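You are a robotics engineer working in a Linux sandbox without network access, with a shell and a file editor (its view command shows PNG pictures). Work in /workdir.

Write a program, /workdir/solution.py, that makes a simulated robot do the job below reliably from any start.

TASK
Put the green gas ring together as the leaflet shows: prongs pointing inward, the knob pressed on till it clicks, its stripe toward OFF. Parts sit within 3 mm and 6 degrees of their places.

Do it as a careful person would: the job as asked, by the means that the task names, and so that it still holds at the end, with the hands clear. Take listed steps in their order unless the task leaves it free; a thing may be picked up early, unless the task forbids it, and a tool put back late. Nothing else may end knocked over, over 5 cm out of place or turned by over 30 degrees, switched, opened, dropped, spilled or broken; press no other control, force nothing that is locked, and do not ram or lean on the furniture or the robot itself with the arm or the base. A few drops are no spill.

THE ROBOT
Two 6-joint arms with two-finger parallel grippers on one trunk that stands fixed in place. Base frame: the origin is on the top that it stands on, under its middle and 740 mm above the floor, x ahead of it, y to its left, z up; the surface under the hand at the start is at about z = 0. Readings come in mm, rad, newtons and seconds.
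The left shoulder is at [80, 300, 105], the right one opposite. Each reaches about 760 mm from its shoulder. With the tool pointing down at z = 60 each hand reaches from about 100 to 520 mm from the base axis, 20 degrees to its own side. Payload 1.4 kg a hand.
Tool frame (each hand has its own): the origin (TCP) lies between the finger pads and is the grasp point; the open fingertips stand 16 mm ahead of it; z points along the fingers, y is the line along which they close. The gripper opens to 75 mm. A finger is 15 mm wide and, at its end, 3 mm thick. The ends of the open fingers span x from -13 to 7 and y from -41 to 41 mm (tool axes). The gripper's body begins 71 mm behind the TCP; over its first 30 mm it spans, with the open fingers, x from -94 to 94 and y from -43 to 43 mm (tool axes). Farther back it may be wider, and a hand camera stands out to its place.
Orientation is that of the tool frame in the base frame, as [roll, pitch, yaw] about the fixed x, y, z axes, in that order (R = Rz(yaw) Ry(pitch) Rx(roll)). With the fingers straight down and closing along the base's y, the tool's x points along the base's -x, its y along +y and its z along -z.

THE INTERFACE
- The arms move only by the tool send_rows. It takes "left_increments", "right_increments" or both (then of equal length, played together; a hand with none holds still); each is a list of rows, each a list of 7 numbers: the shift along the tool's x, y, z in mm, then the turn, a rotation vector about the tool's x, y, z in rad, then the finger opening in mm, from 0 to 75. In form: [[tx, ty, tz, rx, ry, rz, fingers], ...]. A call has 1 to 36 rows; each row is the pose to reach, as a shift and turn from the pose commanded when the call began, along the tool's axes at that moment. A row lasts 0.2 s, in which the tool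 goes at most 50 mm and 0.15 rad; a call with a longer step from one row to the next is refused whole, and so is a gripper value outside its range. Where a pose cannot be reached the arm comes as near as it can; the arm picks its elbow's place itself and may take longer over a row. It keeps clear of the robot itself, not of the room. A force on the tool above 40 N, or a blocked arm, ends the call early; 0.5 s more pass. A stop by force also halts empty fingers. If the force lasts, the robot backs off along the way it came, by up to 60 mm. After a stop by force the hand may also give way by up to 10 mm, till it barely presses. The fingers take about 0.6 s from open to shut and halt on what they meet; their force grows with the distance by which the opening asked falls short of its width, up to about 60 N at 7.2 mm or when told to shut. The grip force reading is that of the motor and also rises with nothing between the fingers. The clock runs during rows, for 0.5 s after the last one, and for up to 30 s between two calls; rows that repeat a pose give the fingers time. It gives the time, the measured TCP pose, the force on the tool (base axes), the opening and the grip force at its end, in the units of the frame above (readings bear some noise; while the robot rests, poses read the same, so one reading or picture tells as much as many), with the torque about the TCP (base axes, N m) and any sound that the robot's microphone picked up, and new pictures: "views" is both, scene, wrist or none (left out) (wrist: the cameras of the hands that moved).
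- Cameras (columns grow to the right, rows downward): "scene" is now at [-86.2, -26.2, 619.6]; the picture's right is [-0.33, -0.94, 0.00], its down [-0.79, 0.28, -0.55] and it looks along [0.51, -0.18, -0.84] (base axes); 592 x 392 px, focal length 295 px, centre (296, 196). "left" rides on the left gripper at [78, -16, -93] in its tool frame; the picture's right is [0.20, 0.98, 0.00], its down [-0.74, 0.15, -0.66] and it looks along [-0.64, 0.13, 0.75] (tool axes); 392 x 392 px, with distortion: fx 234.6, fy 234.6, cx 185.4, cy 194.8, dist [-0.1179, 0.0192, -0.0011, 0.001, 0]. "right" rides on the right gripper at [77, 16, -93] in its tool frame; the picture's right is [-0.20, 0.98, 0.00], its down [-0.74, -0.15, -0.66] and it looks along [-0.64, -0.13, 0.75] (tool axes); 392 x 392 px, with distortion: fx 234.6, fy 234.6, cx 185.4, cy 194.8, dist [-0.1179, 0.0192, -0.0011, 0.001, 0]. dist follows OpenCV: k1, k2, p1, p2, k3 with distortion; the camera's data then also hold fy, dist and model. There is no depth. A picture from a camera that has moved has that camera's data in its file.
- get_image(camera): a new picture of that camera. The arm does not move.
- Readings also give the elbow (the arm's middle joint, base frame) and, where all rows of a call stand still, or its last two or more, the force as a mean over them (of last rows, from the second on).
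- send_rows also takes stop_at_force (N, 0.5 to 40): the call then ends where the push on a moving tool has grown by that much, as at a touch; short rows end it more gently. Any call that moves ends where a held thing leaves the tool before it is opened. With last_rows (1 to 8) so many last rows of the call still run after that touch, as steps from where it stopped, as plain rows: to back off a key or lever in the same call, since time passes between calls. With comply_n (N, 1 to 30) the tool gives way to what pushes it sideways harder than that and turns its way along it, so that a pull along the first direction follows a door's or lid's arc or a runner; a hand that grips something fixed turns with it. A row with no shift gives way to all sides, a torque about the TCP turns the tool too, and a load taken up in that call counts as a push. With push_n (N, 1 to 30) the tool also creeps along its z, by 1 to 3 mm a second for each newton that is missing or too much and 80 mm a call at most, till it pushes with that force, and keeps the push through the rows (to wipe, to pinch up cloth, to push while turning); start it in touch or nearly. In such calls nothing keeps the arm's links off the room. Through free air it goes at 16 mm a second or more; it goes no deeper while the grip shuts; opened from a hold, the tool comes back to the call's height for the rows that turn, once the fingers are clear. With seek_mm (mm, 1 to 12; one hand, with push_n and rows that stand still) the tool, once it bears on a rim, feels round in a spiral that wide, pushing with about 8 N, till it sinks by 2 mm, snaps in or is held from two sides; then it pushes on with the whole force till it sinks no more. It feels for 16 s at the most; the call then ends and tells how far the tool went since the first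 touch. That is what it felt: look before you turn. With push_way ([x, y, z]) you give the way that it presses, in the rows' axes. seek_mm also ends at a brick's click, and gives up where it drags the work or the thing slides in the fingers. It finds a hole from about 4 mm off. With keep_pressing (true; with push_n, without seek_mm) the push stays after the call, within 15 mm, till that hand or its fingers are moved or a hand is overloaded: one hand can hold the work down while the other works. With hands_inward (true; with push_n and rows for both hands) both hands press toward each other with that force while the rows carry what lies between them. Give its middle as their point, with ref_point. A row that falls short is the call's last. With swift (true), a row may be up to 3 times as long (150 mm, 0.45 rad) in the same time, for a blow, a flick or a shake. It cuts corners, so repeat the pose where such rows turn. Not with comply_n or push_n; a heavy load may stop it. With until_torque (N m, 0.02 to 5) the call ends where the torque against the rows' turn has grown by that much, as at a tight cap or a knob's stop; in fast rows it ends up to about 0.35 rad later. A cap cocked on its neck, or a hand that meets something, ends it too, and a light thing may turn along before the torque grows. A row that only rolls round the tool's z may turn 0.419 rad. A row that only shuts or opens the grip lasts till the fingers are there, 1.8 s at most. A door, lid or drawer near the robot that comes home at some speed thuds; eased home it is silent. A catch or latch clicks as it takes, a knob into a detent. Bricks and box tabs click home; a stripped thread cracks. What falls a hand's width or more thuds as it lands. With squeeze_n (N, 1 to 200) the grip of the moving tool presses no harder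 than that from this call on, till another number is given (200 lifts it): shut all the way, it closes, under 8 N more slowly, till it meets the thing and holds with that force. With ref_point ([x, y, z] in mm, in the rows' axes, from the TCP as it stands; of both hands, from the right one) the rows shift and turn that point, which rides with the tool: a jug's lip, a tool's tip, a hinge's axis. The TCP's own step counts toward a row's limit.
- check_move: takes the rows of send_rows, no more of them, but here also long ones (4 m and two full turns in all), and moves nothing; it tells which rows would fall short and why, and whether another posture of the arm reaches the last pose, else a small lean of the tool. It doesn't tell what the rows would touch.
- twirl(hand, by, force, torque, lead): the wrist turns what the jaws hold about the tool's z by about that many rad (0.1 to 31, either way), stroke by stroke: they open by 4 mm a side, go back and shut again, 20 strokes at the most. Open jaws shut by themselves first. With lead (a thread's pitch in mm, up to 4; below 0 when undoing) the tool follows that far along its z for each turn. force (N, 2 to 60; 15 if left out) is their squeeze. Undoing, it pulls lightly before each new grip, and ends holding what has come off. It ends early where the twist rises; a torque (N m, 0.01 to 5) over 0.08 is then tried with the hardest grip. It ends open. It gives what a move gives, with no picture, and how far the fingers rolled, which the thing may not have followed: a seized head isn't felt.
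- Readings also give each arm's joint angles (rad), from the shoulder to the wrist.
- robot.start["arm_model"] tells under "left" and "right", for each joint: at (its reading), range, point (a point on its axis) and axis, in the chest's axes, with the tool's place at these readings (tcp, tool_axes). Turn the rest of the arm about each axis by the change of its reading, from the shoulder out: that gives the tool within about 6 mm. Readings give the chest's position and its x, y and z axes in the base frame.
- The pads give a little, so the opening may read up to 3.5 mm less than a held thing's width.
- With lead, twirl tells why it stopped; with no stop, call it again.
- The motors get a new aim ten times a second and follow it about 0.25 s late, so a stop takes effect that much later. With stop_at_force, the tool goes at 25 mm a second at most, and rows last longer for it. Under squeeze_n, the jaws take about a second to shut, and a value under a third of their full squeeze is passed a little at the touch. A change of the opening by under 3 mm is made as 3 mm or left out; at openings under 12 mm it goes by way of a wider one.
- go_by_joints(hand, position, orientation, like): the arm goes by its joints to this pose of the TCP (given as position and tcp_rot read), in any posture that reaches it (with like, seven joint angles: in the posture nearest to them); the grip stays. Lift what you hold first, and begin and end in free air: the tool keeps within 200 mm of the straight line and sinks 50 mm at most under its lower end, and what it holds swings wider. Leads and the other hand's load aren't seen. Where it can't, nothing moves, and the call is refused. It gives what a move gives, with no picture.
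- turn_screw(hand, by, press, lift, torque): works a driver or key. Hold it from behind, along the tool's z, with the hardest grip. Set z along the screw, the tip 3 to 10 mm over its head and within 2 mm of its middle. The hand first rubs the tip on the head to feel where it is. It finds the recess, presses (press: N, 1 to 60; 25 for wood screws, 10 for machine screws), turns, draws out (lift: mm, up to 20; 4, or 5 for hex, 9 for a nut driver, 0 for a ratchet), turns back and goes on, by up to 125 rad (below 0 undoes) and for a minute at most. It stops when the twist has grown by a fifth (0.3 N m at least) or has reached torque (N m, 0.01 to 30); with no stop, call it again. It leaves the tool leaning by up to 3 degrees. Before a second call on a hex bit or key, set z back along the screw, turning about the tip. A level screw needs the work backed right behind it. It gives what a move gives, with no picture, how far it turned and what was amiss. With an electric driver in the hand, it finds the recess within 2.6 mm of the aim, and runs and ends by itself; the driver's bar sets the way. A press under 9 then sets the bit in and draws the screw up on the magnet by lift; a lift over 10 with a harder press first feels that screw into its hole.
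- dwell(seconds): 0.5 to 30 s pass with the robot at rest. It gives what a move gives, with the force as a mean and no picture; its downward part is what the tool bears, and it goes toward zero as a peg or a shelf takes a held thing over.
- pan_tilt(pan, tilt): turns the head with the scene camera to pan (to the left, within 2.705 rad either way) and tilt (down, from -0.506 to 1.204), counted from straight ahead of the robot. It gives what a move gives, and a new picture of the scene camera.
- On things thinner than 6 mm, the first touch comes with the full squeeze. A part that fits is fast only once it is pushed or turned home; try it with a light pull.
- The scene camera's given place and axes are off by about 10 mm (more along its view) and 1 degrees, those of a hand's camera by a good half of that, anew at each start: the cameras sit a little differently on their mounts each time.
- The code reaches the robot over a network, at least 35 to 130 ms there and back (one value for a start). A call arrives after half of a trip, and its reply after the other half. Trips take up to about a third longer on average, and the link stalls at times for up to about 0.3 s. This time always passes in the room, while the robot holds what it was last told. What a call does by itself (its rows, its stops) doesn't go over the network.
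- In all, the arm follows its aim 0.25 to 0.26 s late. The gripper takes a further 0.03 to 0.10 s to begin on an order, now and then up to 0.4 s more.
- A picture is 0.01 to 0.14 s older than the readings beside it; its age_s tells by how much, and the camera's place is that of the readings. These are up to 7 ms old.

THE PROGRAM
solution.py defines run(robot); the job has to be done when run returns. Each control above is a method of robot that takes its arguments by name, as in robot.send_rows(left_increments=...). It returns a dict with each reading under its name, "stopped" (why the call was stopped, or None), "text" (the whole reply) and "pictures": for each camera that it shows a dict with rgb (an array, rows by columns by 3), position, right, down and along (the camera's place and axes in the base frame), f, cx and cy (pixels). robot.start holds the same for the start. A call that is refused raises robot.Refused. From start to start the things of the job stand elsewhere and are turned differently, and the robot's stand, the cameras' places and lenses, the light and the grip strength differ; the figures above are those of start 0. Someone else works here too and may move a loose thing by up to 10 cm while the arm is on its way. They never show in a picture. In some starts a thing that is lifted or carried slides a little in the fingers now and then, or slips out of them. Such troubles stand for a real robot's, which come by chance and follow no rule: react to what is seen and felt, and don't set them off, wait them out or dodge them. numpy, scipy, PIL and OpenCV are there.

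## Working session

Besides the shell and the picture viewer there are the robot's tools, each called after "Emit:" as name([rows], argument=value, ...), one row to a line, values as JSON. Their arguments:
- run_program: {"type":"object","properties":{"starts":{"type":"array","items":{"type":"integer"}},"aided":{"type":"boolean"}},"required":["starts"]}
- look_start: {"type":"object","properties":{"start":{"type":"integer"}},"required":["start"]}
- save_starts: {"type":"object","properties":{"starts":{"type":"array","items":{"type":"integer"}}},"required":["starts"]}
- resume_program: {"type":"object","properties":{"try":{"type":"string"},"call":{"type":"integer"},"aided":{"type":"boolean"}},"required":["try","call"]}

Start 0 reads:
time_s: 0.0
left_position: [392.0, 295.0, 117.4]
left_tcp_rot: [-3.131, -0.033, -3.138]
left_contact_force: [-0.1, -0.7, -0.2]
left_torque: [0.02, 0.02, -0.02]
left_gripper_width: 75.0
left_grip_force: 0.1
left_joint angles: [0.009, 0.438, 0.0, 1.325, 1.412, 1.56, 0.012]
left_elbow: [191.9, 299.1, 344.0]
right_position: [191.7, -630.0, 117.5]
right_tcp_rot: [-3.131, 0.01, 3.135]
right_contact_force: [0.1, 0.2, 0.3]
right_torque: [0.01, -0.01, 0.05]
right_gripper_width: 75.0
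right_grip_force: 0.1
right_joint angles: [-1.084, 0.382, 0.0, 1.396, 1.349, 1.567, -1.077]
right_elbow: [115.2, -405.1, 349.9]
chest position: [-0.2, -0.2, 104.9]
chest axes: [[1.0, 0.0, 0.0], [0.0, 1.0, 0.0], [0.0, 0.0, 1.0]]
head pan, tilt: [-0.34, 0.993]
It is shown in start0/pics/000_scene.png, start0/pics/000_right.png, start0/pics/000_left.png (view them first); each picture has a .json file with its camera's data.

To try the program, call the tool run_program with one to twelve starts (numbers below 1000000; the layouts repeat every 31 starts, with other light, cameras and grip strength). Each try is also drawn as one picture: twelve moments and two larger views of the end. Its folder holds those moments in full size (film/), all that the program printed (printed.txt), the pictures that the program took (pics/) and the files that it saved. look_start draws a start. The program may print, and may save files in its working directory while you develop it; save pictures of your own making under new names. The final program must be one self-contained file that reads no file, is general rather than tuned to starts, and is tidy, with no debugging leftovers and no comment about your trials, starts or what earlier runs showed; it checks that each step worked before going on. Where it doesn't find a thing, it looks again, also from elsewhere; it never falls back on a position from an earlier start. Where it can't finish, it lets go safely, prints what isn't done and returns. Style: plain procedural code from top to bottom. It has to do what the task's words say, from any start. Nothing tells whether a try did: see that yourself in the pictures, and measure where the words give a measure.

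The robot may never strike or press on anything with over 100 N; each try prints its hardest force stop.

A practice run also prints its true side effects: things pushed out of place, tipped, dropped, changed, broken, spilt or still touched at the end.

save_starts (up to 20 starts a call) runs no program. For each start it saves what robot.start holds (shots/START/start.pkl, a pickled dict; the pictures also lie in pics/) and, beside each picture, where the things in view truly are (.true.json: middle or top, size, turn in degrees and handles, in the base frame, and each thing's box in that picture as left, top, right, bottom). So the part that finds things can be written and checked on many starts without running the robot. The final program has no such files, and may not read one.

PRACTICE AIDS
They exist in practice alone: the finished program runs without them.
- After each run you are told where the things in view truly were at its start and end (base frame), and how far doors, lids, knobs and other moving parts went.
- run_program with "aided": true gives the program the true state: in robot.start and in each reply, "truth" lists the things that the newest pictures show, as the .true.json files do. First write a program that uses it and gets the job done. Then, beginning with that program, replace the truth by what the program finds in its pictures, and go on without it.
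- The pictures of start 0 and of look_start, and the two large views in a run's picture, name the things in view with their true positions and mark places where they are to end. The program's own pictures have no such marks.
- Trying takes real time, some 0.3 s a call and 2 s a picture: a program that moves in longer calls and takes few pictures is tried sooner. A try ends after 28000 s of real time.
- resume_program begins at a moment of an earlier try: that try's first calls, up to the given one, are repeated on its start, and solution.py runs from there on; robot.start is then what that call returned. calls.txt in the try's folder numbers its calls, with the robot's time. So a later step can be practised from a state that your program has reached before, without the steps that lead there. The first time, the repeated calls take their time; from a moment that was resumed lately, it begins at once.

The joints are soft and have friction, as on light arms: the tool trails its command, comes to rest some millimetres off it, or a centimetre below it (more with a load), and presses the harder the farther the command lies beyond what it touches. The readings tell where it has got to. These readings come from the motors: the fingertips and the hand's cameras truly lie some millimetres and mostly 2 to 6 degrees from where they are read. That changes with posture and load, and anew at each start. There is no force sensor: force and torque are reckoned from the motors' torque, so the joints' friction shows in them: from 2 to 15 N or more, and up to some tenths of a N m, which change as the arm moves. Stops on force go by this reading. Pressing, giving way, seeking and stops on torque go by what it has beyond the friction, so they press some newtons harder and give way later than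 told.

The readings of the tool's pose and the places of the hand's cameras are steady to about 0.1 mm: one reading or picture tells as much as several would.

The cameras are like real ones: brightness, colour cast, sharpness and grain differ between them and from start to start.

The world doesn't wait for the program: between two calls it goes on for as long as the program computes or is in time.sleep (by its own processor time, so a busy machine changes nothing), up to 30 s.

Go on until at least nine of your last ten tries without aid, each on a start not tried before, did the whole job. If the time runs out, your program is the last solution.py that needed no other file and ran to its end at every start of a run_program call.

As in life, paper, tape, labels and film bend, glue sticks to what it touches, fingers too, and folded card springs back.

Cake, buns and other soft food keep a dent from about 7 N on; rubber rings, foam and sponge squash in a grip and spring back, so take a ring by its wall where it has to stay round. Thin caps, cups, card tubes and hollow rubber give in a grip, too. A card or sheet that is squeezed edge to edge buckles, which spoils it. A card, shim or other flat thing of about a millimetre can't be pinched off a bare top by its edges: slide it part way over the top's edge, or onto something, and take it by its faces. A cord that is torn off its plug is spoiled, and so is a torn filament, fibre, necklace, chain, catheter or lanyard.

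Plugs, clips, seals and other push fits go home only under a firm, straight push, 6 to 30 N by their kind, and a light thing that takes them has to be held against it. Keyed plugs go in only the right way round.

```bash
cd /workdir; ls -laR . | head -50; cat start0/pics/*.json; nproc; free -g; python3 -V
```

```text
.:
total 16
drwxr-xr-x  4 agent agent 4096 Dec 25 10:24 .
drwxr-xr-x 22 root  root  4096 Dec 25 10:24 ..
drwxr-xr-x  2 agent agent 4096 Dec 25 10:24 pics
drwxr-xr-x  3 agent agent 4096 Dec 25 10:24 start0

./pics:
total 8
drwxr-xr-x 2 agent agent 4096 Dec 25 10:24 .
drwxr-xr-x 4 agent agent 4096 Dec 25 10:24 ..

./start0:
total 12
drwxr-xr-x 3 agent agent 4096 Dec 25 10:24 .
drwxr-xr-x 4 agent agent 4096 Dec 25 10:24 ..
drwxr-xr-x 2 agent agent 4096 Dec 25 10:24 pics

./start0/pics:
total 756
drwxr-xr-x 2 agent agent   4096 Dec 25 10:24 .
drwxr-xr-x 3 agent agent   4096 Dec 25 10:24 ..
-rw-r--r-- 1 agent agent    274 Jan  1  1970 000_left.json
-rw-r--r-- 1 agent agent 175537 Jan  1  1970 000_left.png
-rw-r--r-- 1 agent agent    275 Jan  1  1970 000_right.json
-rw-r--r-- 1 agent agent 238036 Jan  1  1970 000_right.png
-rw-r--r-- 1 agent agent    195 Jan  1  1970 000_scene.json
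-rw-r--r-- 1 agent agent 335068 Jan  1  1970 000_scene.png
{"position": [318.8, 280.1, 213.2], "right": [-0.2081, 0.9781, -0.0033], "down": [0.7593, 0.1637, 0.6297], "along": [0.6165, 0.1285, -0.7768], "f": 234.6, "cx": 185.4, "cy": 194.8, "fy": 234.6, "dist": [-0.1179, 0.0192, -0.0011, 0.001, 0], "model": "radial", "age_s": 0.024}{"position": [112.3, -612.4, 210.8], "right": [0.2083, 0.978, -0.0096], "down": [0.7316, -0.1492, 0.6652], "along": [0.6491, -0.1456, -0.7467], "f": 234.6, "cx": 185.4, "cy": 194.8, "fy": 234.6, "dist": [-0.1179, 0.0192, -0.0011, 0.001, 0], "model": "radial", "age_s": 0.033}{"position": [-86.2, -26.2, 619.6], "right": [-0.3345, -0.9424, 0.0], "down": [-0.7899, 0.2804, -0.5454], "along": [0.514, -0.1824, -0.8382], "f": 295.4, "cx": 296.0, "cy": 196.0, "age_s": 0.026}2
               total        used        free      shared  buff/cache   available
Mem:               3           0           3           0           0           3
Swap:              0           0           0
Python 3.13.15
```

View /workdir/start0/pics/000_scene.png

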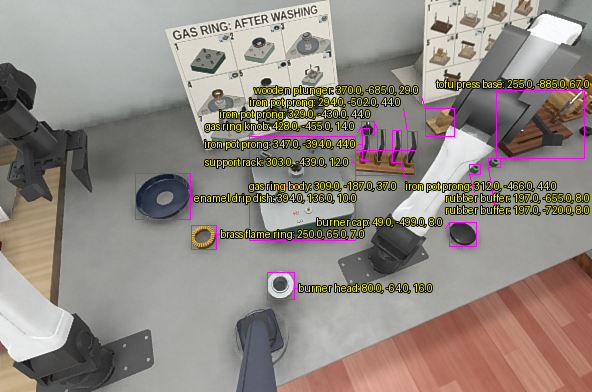

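View /workdir/start0/pics/000_right.png

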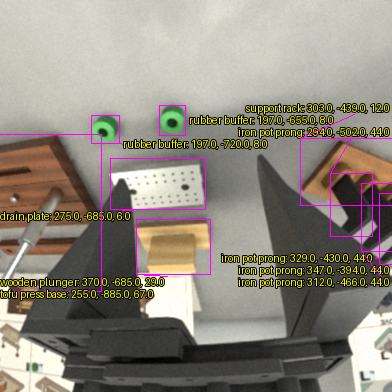

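View /workdir/start0/pics/000_left.png

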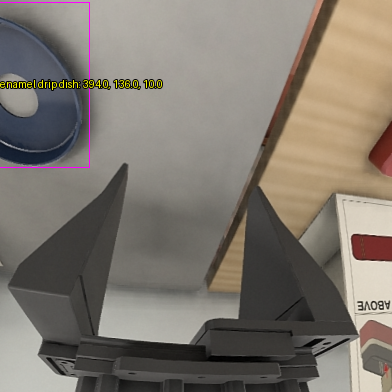

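Emit:
save_starts(starts=[0,1,2,3,4,5,6,7,8,9,10,11,12,13,14,15,16,17,18,19])

```text
shots/0: start.pkl, pics/000_scene.true.json, pics/000_right.true.json, pics/000_left.true.json
shots/1: start.pkl, pics/000_scene.true.json, pics/000_right.true.json, pics/000_left.true.json
shots/2: start.pkl, pics/000_scene.true.json, pics/000_right.true.json, pics/000_left.true.json
shots/3: start.pkl, pics/000_scene.true.json, pics/000_right.true.json, pics/000_left.true.json
shots/4: start.pkl, pics/000_scene.true.json, pics/000_right.true.json, pics/000_left.true.json
shots/5: start.pkl, pics/000_scene.true.json, pics/000_right.true.json, pics/000_left.true.json
shots/6: start.pkl, pics/000_scene.true.json, pics/000_right.true.json, pics/000_left.true.json
shots/7: start.pkl, pics/000_scene.true.json, pics/000_right.true.json, pics/000_left.true.json
shots/8: start.pkl, pics/000_scene.true.json, pics/000_right.true.json, pics/000_left.true.json
shots/9: start.pkl, pics/000_scene.true.json, pics/000_right.true.json, pics/000_left.true.json
shots/10: start.pkl, pics/000_scene.true.json, pics/000_right.true.json, pics/000_left.true.json
shots/11: start.pkl, pics/000_scene.true.json, pics/000_right.true.json, pics/000_left.true.json
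shots/12: start.pkl, pics/000_scene.true.json, pics/000_right.true.json, pics/000_left.true.json
shots/13: start.pkl, pics/000_scene.true.json, pics/000_right.true.json, pics/000_left.true.json
shots/14: start.pkl, pics/000_scene.true.json, pics/000_right.true.json, pics/000_left.true.json
shots/15: start.pkl, pics/000_scene.true.json, pics/000_right.true.json, pics/000_left.true.json
shots/16: start.pkl, pics/000_scene.true.json, pics/000_right.true.json, pics/000_left.true.json
shots/17: start.pkl, pics/000_scene.true.json, pics/000_right.true.json, pics/000_left.true.json
shots/18: start.pkl, pics/000_scene.true.json, pics/000_right.true.json, pics/000_left.true.json
shots/19: start.pkl, pics/000_scene.true.json, pics/000_right.true.json, pics/000_left.true.json
```

Emit:
look_start(start=1)

```text
time_s: 0.0
left_position: [398.4, 295.0, 117.8]
left_tcp_rot: [-3.131, -0.007, -3.138]
left_contact_force: [0.1, -0.4, -0.3]
left_torque: [0.0, 0.0, 0.01]
left_gripper_width: 75.0
left_grip_force: 0.0
left_joint angles: [0.009, 0.438, 0.0, 1.318, 1.391, 1.56, 0.01]
left_elbow: [192.1, 299.1, 344.0]
right_position: [398.0, -294.4, 121.9]
right_tcp_rot: [3.131, -0.023, 3.135]
right_contact_force: [0.2, 0.1, 0.2]
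right_torque: [0.06, 0.0, -0.03]
right_gripper_width: 75.0
right_grip_force: 0.0
right_joint angles: [0.009, 0.454, 0.0, 1.283, 1.428, 1.56, 0.016]
right_elbow: [196.0, -298.9, 342.1]
chest position: [0.1, 0.0, 104.9]
chest axes: [[1.0, 0.0, 0.0], [0.0, 1.0, 0.0], [0.0, 0.0, 1.0]]
head pan, tilt: [0.857, 0.885]
pictures: runs/002_start1/pics/000_scene.png, runs/002_start1/pics/000_right.png, runs/002_start1/pics/000_left.png
```

Emit:
save_starts(starts=[20,21,22,23,24,25,26,27,28,29,30,31,32,33])

```text
shots/20: start.pkl, pics/000_scene.true.json, pics/000_right.true.json, pics/000_left.true.json
shots/21: start.pkl, pics/000_scene.true.json, pics/000_right.true.json, pics/000_left.true.json
shots/22: start.pkl, pics/000_scene.true.json, pics/000_right.true.json, pics/000_left.true.json
shots/23: start.pkl, pics/000_scene.true.json, pics/000_right.true.json, pics/000_left.true.json
shots/24: start.pkl, pics/000_scene.true.json, pics/000_right.true.json, pics/000_left.true.json
shots/25: start.pkl, pics/000_scene.true.json, pics/000_right.true.json, pics/000_left.true.json
shots/26: start.pkl, pics/000_scene.true.json, pics/000_right.true.json, pics/000_left.true.json
shots/27: start.pkl, pics/000_scene.true.json, pics/000_right.true.json, pics/000_left.true.json
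shots/28: start.pkl, pics/000_scene.true.json, pics/000_right.true.json, pics/000_left.true.json
shots/29: start.pkl, pics/000_scene.true.json, pics/000_right.true.json, pics/000_left.true.json
shots/30: start.pkl, pics/000_scene.true.json, pics/000_right.true.json, pics/000_left.true.json
shots/31: start.pkl, pics/000_scene.true.json, pics/000_right.true.json, pics/000_left.true.json
shots/32: start.pkl, pics/000_scene.true.json, pics/000_right.true.json, pics/000_left.true.json
shots/33: start.pkl, pics/000_scene.true.json, pics/000_right.true.json, pics/000_left.true.json
```

```bash
cd /workdir; ls -R shots/0 runs; cat shots/0/pics/000_scene.true.json; python3 -c "
import pickle
d=pickle.load(open('shots/0/start.pkl','rb'))
for k,v in d.items():
    if k=='pictures':
        for c,p in v.items(): print(c,{a:(b if a!='rgb' else b.shape) for a,b in p.items()})
    else: print(k,v)
"; pip list 2>/dev/null
```

```text
runs:
002_start1

runs/002_start1:
pics

runs/002_start1/pics:
000_left.json
000_left.png
000_right.json
000_right.png
000_scene.json
000_scene.png

shots/0:
pics
start.pkl

shots/0/pics:
000_left.json
000_left.png
000_left.true.json
000_right.json
000_right.png
000_right.true.json
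000_scene.json
000_scene.png
000_scene.true.json
{"time_s": 0.0, "things": [{"name": "gas ring body", "centre": [309.0, -187.0, 37.0], "size": [206.0, 270.0, 74.0], "yaw": -96.0, "tilt": 0, "foot_top_z": [0.0, 74.0], "box": [249, 136, 355, 240]}, {"name": "enamel drip dish", "centre": [394.0, 136.0, 10.0], "size": [132.0, 132.0, 19.0], "yaw": -27.0, "tilt": 0, "foot_top_z": [0.0, 19.0], "box": [135, 173, 190, 219]}, {"name": "burner head", "centre": [80.0, -64.0, 16.0], "size": [54.0, 54.0, 31.0], "yaw": 1.0, "tilt": 0, "foot_top_z": [0.0, 31.0], "box": [267, 272, 294, 299]}, {"name": "brass flame ring", "centre": [250.0, 65.0, 7.0], "size": [54.0, 54.0, 14.0], "yaw": -77.0, "tilt": 0, "foot_top_z": [0.0, 14.0], "box": [191, 225, 216, 249]}, {"name": "burner cap", "centre": [49.0, -499.0, 8.0], "size": [57.0, 57.0, 17.0], "yaw": -176.0, "tilt": 0, "foot_top_z": [0.0, 17.0], "box": [449, 222, 476, 246]}, {"name": "iron pot prong", "centre": [347.0, -394.0, 44.0], "size": [62.0, 6.0, 68.0], "yaw": 154.0, "tilt": 0, "foot_top_z": [10.0, 78.0], "box": [362, 128, 369, 160]}, {"name": "iron pot prong", "centre": [329.0, -430.0, 44.0], "size": [62.0, 6.0, 68.0], "yaw": 154.0, "tilt": 0, "foot_top_z": [10.0, 78.0], "box": [377, 129, 385, 161]}, {"name": "iron pot prong", "centre": [312.0, -466.0, 44.0], "size": [62.0, 6.0, 68.0], "yaw": 154.0, "tilt": 0, "foot_top_z": [10.0, 78.0], "box": [392, 130, 401, 162]}, {"name": "iron pot prong", "centre": [294.0, -502.0, 44.0], "size": [62.0, 6.0, 68.0], "yaw": 154.0, "tilt": 0, "foot_top_z": [10.0, 78.0], "box": [407, 131, 417, 163]}, {"name": "gas ring knob", "centre": [428.0, -455.0, 14.0], "size": [34.0, 34.0, 27.0], "yaw": -112.0, "tilt": 0, "foot_top_z": [0.0, 27.0], "box": [361, 121, 374, 135]}, {"name": "rubber buffer", "centre":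 [197.0, -655.0, 8.0], "size": [22.0, 22.0, 16.0], "yaw": 90.0, "tilt": 0, "foot_top_z": [0.0, 16.0], "box": [469, 164, 480, 174]}, {"name": "rubber buffer", "centre": [197.0, -720.0, 8.0], "size": [22.0, 22.0, 16.0], "yaw": 90.0, "tilt": 0, "foot_top_z": [0.0, 16.0], "box": [488, 158, 500, 167]}, {"name": "drain plate", "centre": [275.0, -685.0, 6.0], "size": [97.0, 57.0, 12.0], "yaw": -90.0, "tilt": 0, "foot_top_z": [0.0, 12.0]}, {"name": "wooden plunger", "centre": [370.0, -685.0, 29.0], "size": [97.0, 57.0, 58.0], "yaw": -90.0, "tilt": 0, "foot_top_z": [0.0, 58.0], "box": [425, 108, 454, 136]}, {"name": "support rack", "centre": [303.0, -439.0, 12.0], "size": [155.0, 68.0, 24.0], "yaw": -116.0, "tilt": 0, "foot_top_z": [0.0, 24.0], "box": [355, 150, 415, 175]}, {"name": "tofu press base", "centre": [255.0, -885.0, 67.0], "size": [220.0, 116.0, 134.0], "yaw": -90.0, "tilt": 0, "foot_top_z": [0.0, 134.0], "box": [496, 90, 584, 158]}]}stopped None
text time_s: 0.0
left_position: [392.0, 295.0, 117.4]
left_tcp_rot: [-3.131, -0.033, -3.138]
left_contact_force: [-0.1, -0.7, -0.2]
left_torque: [0.02, 0.02, -0.02]
left_gripper_width: 75.0
left_grip_force: 0.1
left_joint angles: [0.009, 0.438, 0.0, 1.325, 1.412, 1.56, 0.012]
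left_elbow: [191.9, 299.1, 344.0]
right_position: [191.7, -630.0, 117.5]
right_tcp_rot: [-3.131, 0.01, 3.135]
right_contact_force: [0.1, 0.2, 0.3]
right_torque: [0.01, -0.01, 0.05]
right_gripper_width: 75.0
right_grip_force: 0.1
right_joint angles: [-1.084, 0.382, 0.0, 1.396, 1.349, 1.567, -1.077]
right_elbow: [115.2, -405.1, 349.9]
chest position: [-0.2, -0.2, 104.9]
chest axes: [[1.0, 0.0, 0.0], [0.0, 1.0, 0.0], [0.0, 0.0, 1.0]]
head pan, tilt: [-0.34, 0.993]
time_s 0.0
left_position [392.0, 295.0, 117.4]
left_tcp_rot [-3.131, -0.033, -3.138]
left_contact_force [-0.1, -0.7, -0.2]
left_torque [0.02, 0.02, -0.02]
left_gripper_width 75.0
left_grip_force 0.1
left_joint angles [0.009, 0.438, 0.0, 1.325, 1.412, 1.56, 0.012]
left_elbow [191.9, 299.1, 344.0]
right_position [191.7, -630.0, 117.5]
right_tcp_rot [-3.131, 0.01, 3.135]
right_contact_force [0.1, 0.2, 0.3]
right_torque [0.01, -0.01, 0.05]
right_gripper_width 75.0
right_grip_force 0.1
right_joint angles [-1.084, 0.382, 0.0, 1.396, 1.349, 1.567, -1.077]
right_elbow [115.2, -405.1, 349.9]
chest position [-0.2, -0.2, 104.9]
chest axes [[1.0, 0.0, 0.0], [0.0, 1.0, 0.0], [0.0, 0.0, 1.0]]
head pan, tilt [-0.34, 0.993]
scene {'position': array([-86.2, -26.2, 619.6]), 'right': array([-0.3345, -0.9424,  0.    ]), 'down': array([-0.7899,  0.2804, -0.5454]), 'along': array([ 0.514 , -0.1824, -0.8382]), 'f': 295.4, 'cx': 296.0, 'cy': 196.0, 'age_s': 0.026, 'rgb': (392, 592, 3)}
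right {'position': array([ 112.3, -612.4,  210.8]), 'right': array([ 0.2083,  0.978 , -0.0096]), 'down': array([ 0.7316, -0.1492,  0.6652]), 'along': array([ 0.6491, -0.1456, -0.7467]), 'f': 234.6, 'cx': 185.4, 'cy': 194.8, 'fy': 234.6, 'dist': array([-0.1179,  0.0192, -0.0011,  0.001 ,  0.    ]), 'model': 'radial', 'age_s': 0.033, 'rgb': (392, 392, 3)}
left {'position': array([318.8, 280.1, 213.2]), 'right': array([-0.2081,  0.9781, -0.0033]), 'down': array([0.7593, 0.1637, 0.6297]), 'along': array([ 0.6165,  0.1285, -0.7768]), 'f': 234.6, 'cx': 185.4, 'cy': 194.8, 'fy': 234.6, 'dist': array([-0.1179,  0.0192, -0.0011,  0.001 ,  0.    ]), 'model': 'radial', 'age_s': 0.024, 'rgb': (392, 392, 3)}
arm_model {'left': {'at': [0.0082, 0.4379, 0.0, 1.32488, 1.41145, 1.56032, 0.01222], 'range': [[-2.58309, 3.01942], [-1.53589, 2.05949], [0.0, 0.0], [0.03491, 3.05433], [-1.53589, 1.53589], [0.03491, 3.10669], [-2.05949, 2.05949]], 'point': [[60.0, 300.0, -40.9], [80.0, 299.8, 0.0], [80.0, 299.8, 0.0], [192.0, 298.9, 239.1], [443.9, 296.8, 251.3], [481.0, 296.5, 176.0], [440.3, 296.5, 142.0]], 'axis': [[0.0, 0.0, -1.0], [0.0082, 1.0, 0.0], [0.0, 0.0, 0.0], [0.0082, 1.0, 0.0], [0.0082, 1.0, 0.0], [0.9994, -0.0082, -0.0326], [0.0327, 0.0102, 0.9994]], 'slides': [False, False, False, False, False, False, False], 'tcp': [392.1, 295.0, 12.5], 'tool_axes': [[-0.9995, -0.004, 0.0328], [-0.0044, 0.9999, -0.0101], [-0.0327, -0.0102, -0.9994]]}, 'right': {'at': [-1.08402, 0.38223, 0.0, 1.39609, 1.34896, 1.56731, -1.07757], 'range': [[-2.58309, 3.01942], [-1.53589, 2.05949], [0.0, 0.0], [0.03491, 3.05433], [-1.53589, 1.53589], [0.03491, 3.10669], [-2.05949, 2.05949]], 'point': [[60.0, -300.0, -40.9], [69.4, -317.7, 0.0], [69.4, -317.7, 0.0], [115.4, -404.7, 245.0], [233.4, -627.5, 253.2], [252.3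, -663.4, 179.8], [234.2, -628.9, 143.9]], 'axis': [[0.0, 0.0, 1.0], [0.8839, 0.4678, 0.0], [0.0, 0.0, 0.0], [0.8839, 0.4678, 0.0], [0.8839, 0.4678, 0.0], [-0.4677, 0.8838, -0.0143], [0.0097, -0.0111, -0.9999]], 'slides': [False, False, False, False, False, False, False], 'tcp': [191.5, -630.0, 12.5], 'tool_axes': [[-0.9999, 0.0063, -0.0098], [0.0064, 0.9999, -0.011], [0.0097, -0.0111, -0.9999]]}}
```

View /workdir/runs/002_start1/pics/000_scene.png

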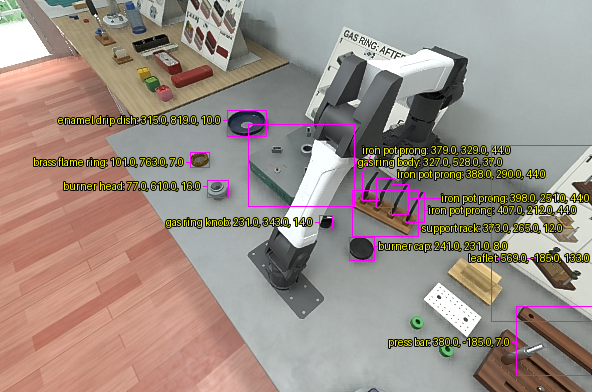

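View /workdir/v/m0.png

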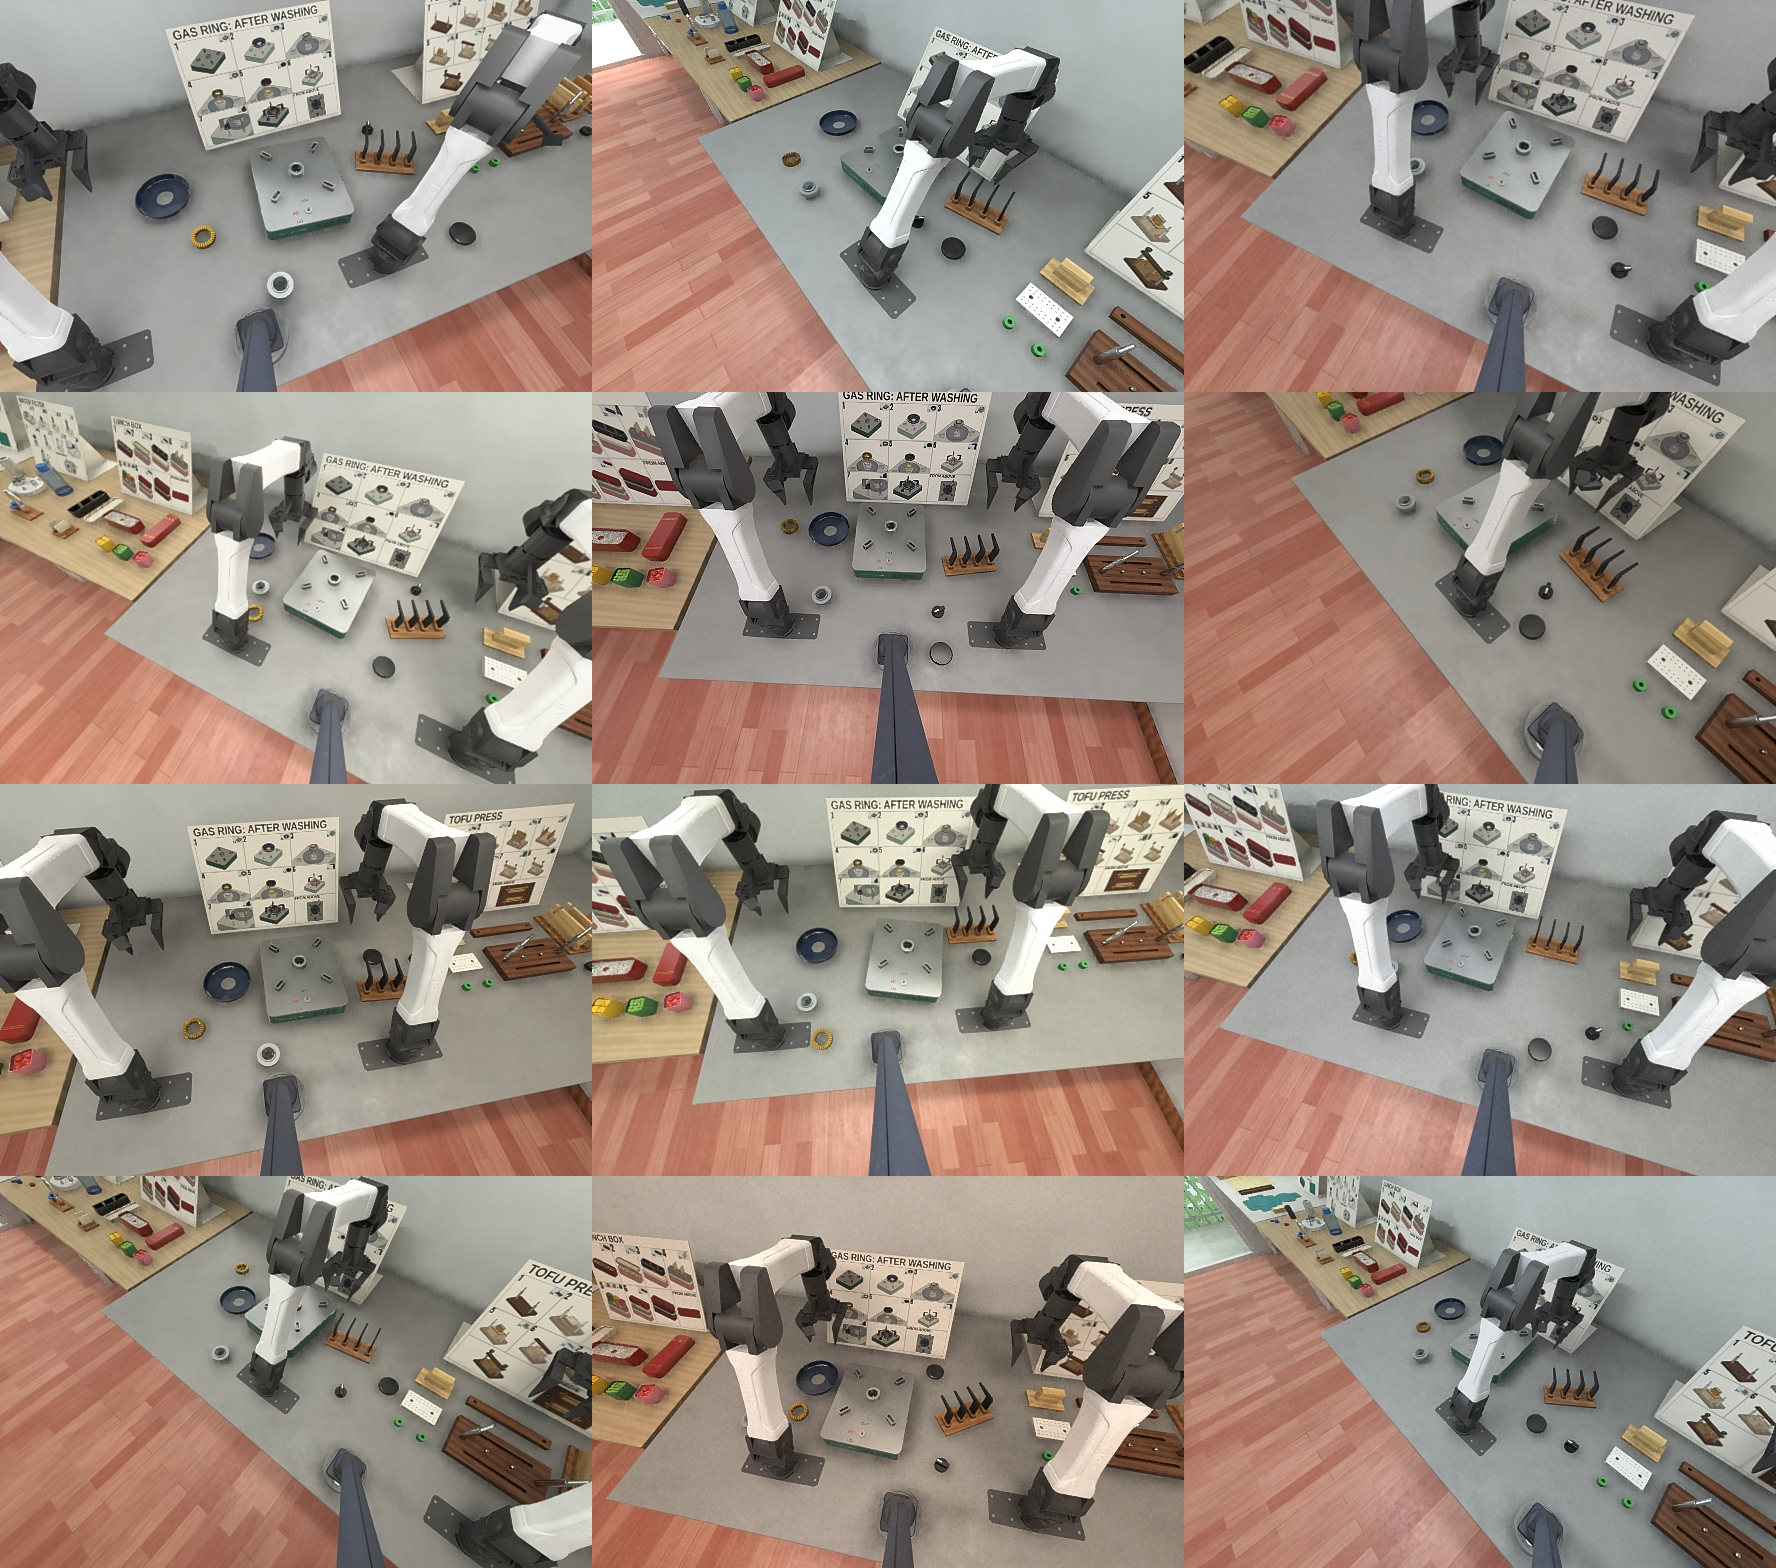

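View /workdir/v/m1.png

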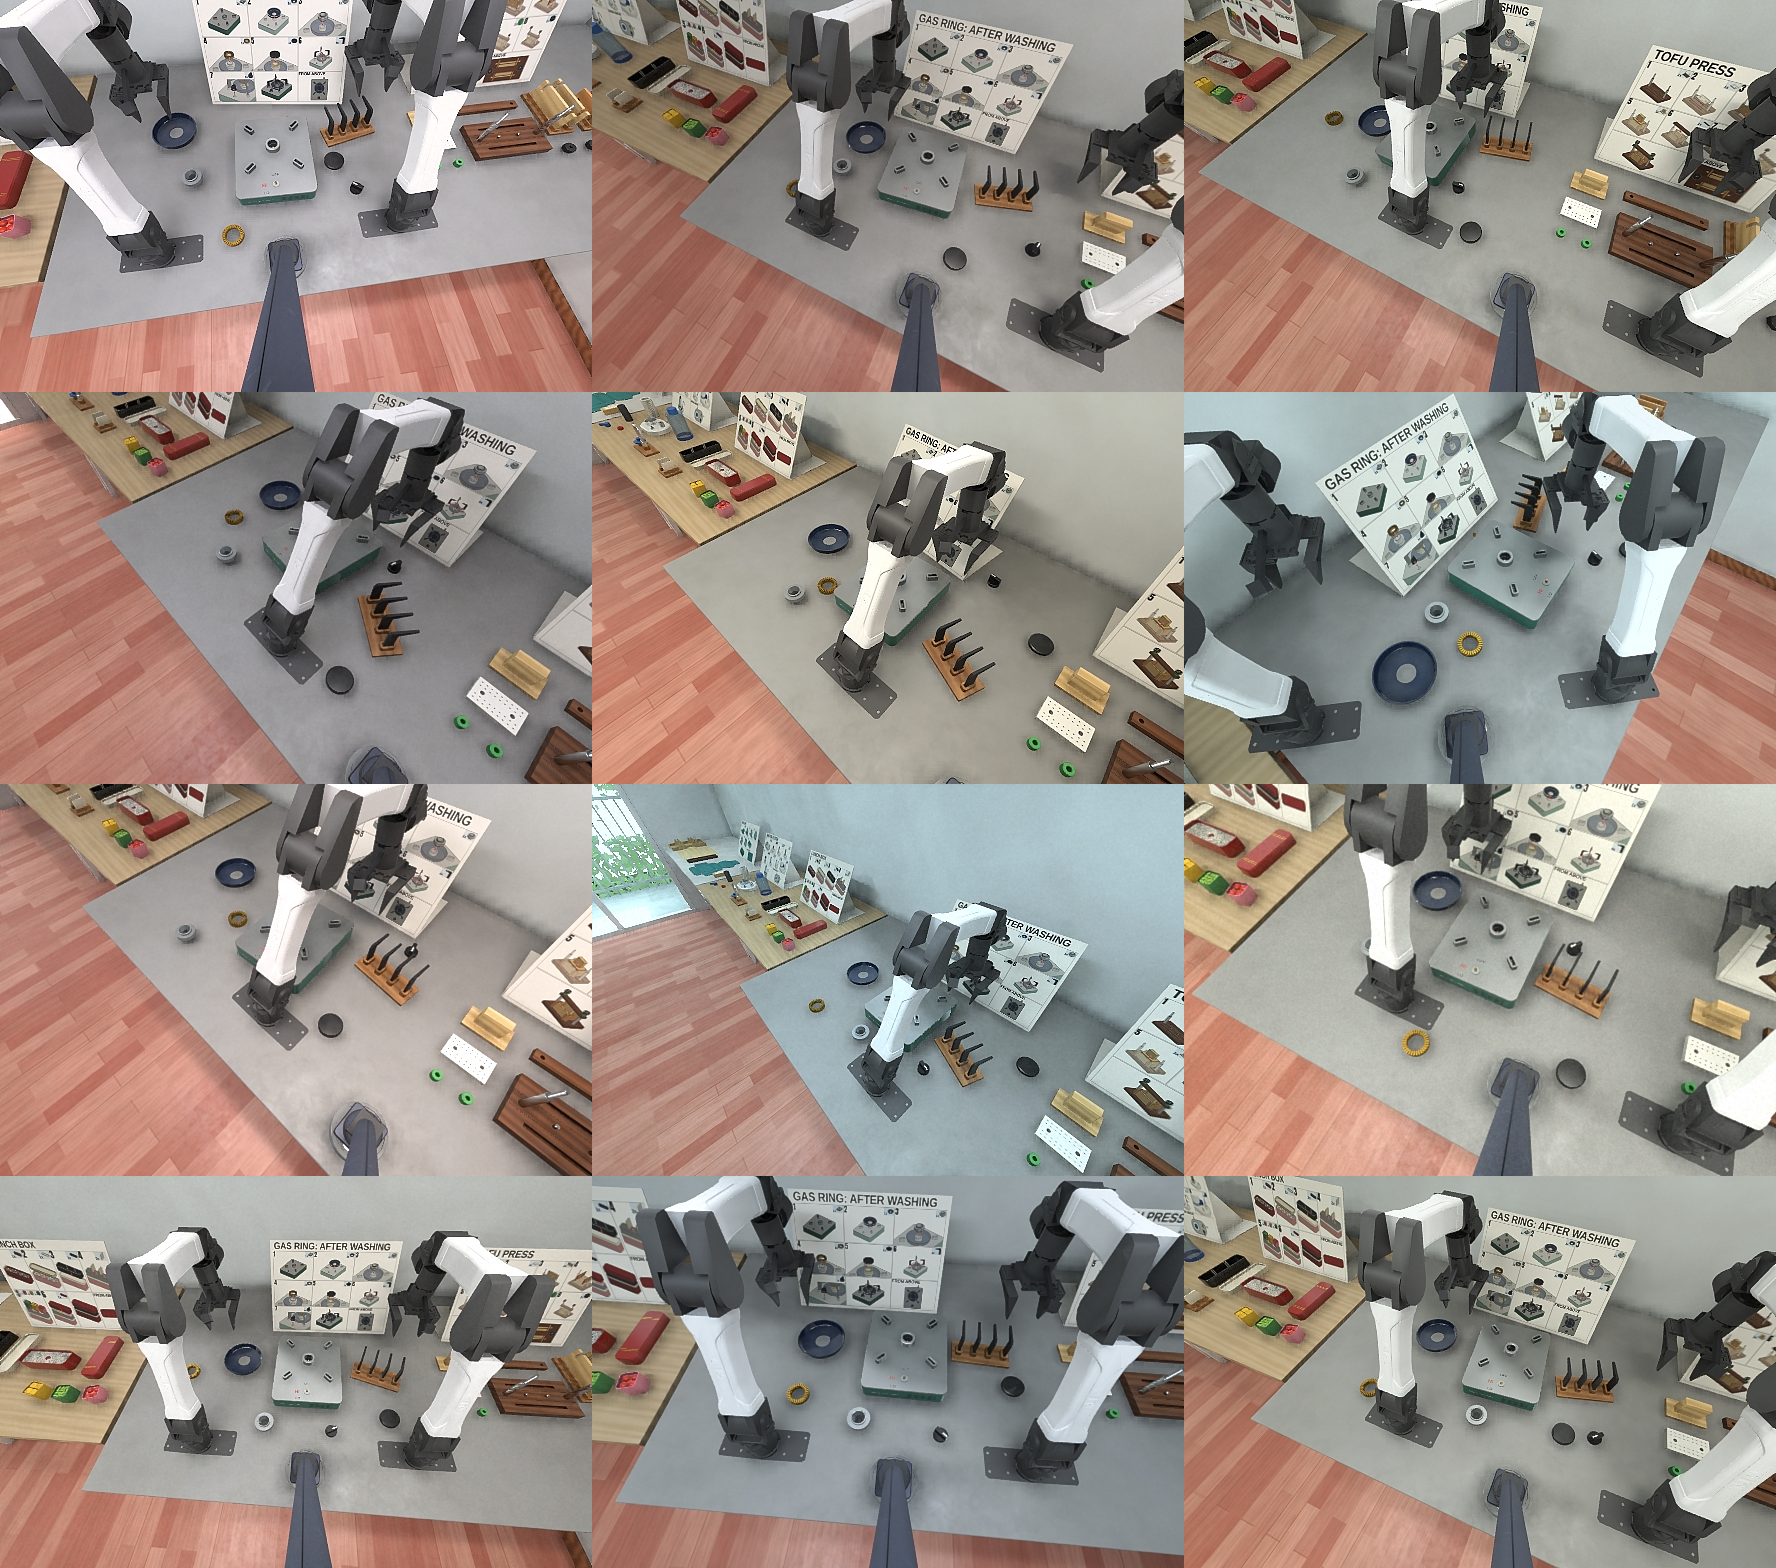

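View /workdir/v/m2.png

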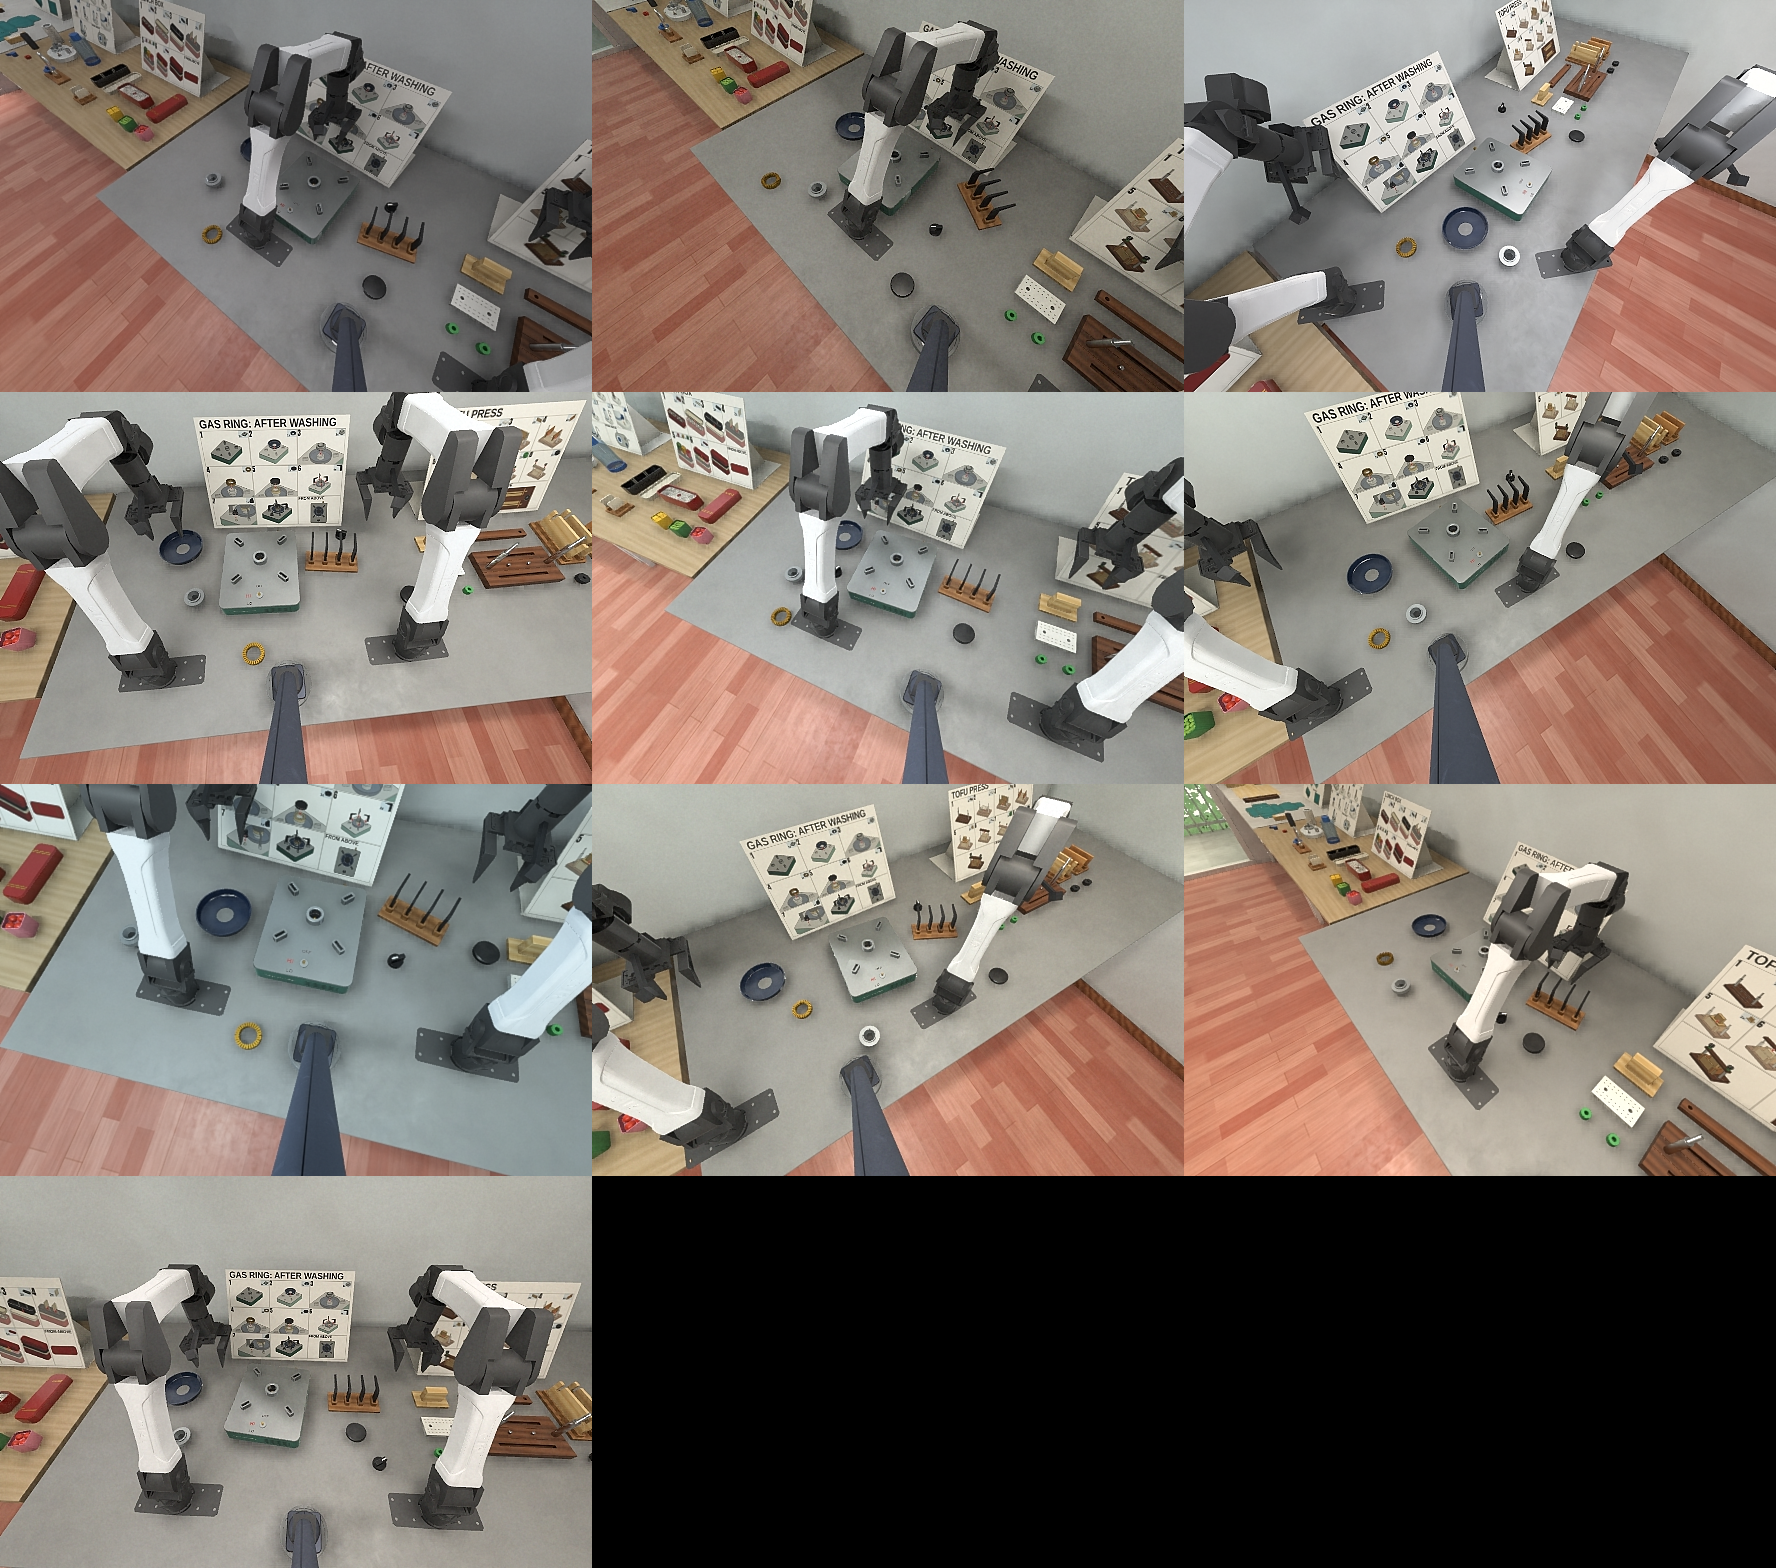

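```bash
cd /workdir; mkdir -p dev; cat > dev/x_base.py <<'E'
import numpy as np, cv2, pickle, time
from scipy.spatial.transform import Rotation as Rot
np.set_printoptions(precision=2, suppress=True, linewidth=200)
def rotv(v): return Rot.from_rotvec(np.asarray(v,float)).as_matrix()
def logr(R): return Rot.from_matrix(R).as_rotvec()
def Rz(a): return rotv([0,0,a])
def Ry(a): return rotv([0,a,0])
def Rx(a): return rotv([a,0,0])
DOWN=np.diag([-1.,1,-1])
def T_(R,p):
    T=np.eye(4);T[:3,:3]=R;T[:3,3]=p;return T
def meas(r,h): return T_(Rot.from_euler('xyz',r[h+'_tcp_rot']).as_matrix(),r[h+'_position'])
LOG=[]
S={'cmd':{}, 'grip':{'left':75,'right':75}}
def rec(tag,r,**k):
    S['r']=r
    LOG.append(dict(tag=tag,r={a:b for a,b in r.items()},cmd={a:b.copy() for a,b in S['cmd'].items()},**k))
    return r
def show(tag,h):
    r=S['r'];M=meas(r,h);C=S['cmd'].get(h,M)
    print(tag,h,'t',r['time_s'],'p',M[:3,3],'dp',M[:3,3]-C[:3,3],'dr',np.degrees(logr(M[:3,:3]@C[:3,:3].T)),'q',r[h+'_joint angles'],'F',r[h+'_contact_force'],'w',r[h+'_gripper_width'],r['stopped'])
def jgo(robot,h,T,tag='j'):
    try:
        r=robot.go_by_joints(hand=h,position=[float(x) for x in T[:3,3]],orientation=[float(x) for x in Rot.from_matrix(T[:3,:3]).as_euler('xyz')])
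    except robot.Refused as e:
        print('refused',tag,e);return None
    S['cmd'][h]=T.copy();rec(tag,r);show(tag,h);return r
def line(robot,h,T,g=None,step=30,hold=1,tag='l',**k):
    C=S['cmd'][h]
    if g is not None:S['grip'][h]=g
    D=np.linalg.inv(C)@T;w=logr(D[:3,:3])
    n=int(max(1,np.ceil(np.linalg.norm(D[:3,3])/step),np.ceil(np.linalg.norm(w)/.12)))
    rows=[[*map(float,D[:3,3]*i/n),*map(float,w*i/n),float(S['grip'][h])] for i in list(range(1,n+1))+[n]*hold]
    r=robot.send_rows(**{h+'_increments':rows},**k)
    S['cmd'][h]=T.copy();rec(tag,r);show(tag,h);return r
def pic(robot,c,tag='pic'):
    r=robot.get_image(camera=c);LOG.append(dict(tag=tag,r=dict(r),last=dict(S.get('r',{}))));return r
def dump(): pickle.dump(LOG,open('log.pkl','wb'))
E
cat > dev/e1.py <<'E'
def run(robot):
    rec('start',robot.start)
    h='left'
    print([k for k in robot.start.keys()])
    r=robot.send_rows(left_increments=[[0,0,0,0,0,0,75]]*2); print(r['text']); print(r.keys())
    def look(h,cam,tgt,tag):
        # camera at cam looking at tgt
        a=np.array(tgt,float)-cam;a/=np.linalg.norm(a)
        rt=np.cross([0,0,1.],a);rt/=np.linalg.norm(rt);dn=np.cross(a,rt)
        s=1 if h=='left' else -1
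        Rc=np.array([[.2*s,.98,0],[-.74,.15*s,-.66],[-.64,.13*s,.75]]).T
        U,_,V=np.linalg.svd(Rc);Rc=U@V
        R=np.c_[rt,dn,a]@Rc.T
        T=T_(R,cam-R@np.array([78,-16*s,-93]))
        if jgo(robot,h,T,tag):
            r=pic(robot,h,tag)
            if tag=='a':print(r['text'],r.keys())
    look('left',np.array([330,60,290.]),[570,-10,150],'a')
    look('left',np.array([400,90,300.]),[580,90,200],'b')
    look('left',np.array([400,-30,300.]),[580,-30,200],'c')
    look('left',np.array([380,70,250.]),[540,70,90],'d')
    look('left',np.array([380,-40,250.]),[540,-40,90],'e')
    jgo(robot,h,T_(DOWN,[330,60,150]));pic(robot,h)
    jgo(robot,h,T_(DOWN,[290,20,120]));pic(robot,h)
    jgo(robot,h,T_(DOWN,[385,20,120]));pic(robot,h)
    jgo(robot,h,T_(DOWN,[380,218,120]));pic(robot,h)
    jgo(robot,h,T_(DOWN,[380,218,60]));pic(robot,h)
    jgo(robot,h,T_(DOWN,[400,352,40]));pic(robot,h)
    jgo(robot,h,T_(DOWN,[300,300,140]))
    jgo(robot,h,T_(Rz(-.8)@DOWN,[160,185,70]));pic(robot,h)
    h='right'
    jgo(robot,h,T_(DOWN,[310,-220,130]));pic(robot,h)
    jgo(robot,h,T_(Rz(1.5)@DOWN,[300,-230,130]));pic(robot,h)
    jgo(robot,h,T_(Rz(1.5)@DOWN,[115,-110,130]))
    jgo(robot,h,T_(Rz(1.5)@DOWN,[115,-110,55]));pic(robot,h)
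    jgo(robot,h,T_(Rz(1.9)@DOWN,[10,-110,55]));pic(robot,h)
    dump()
E
cat dev/x_base.py dev/e1.py > solution.py
```

```text
(no output)
```

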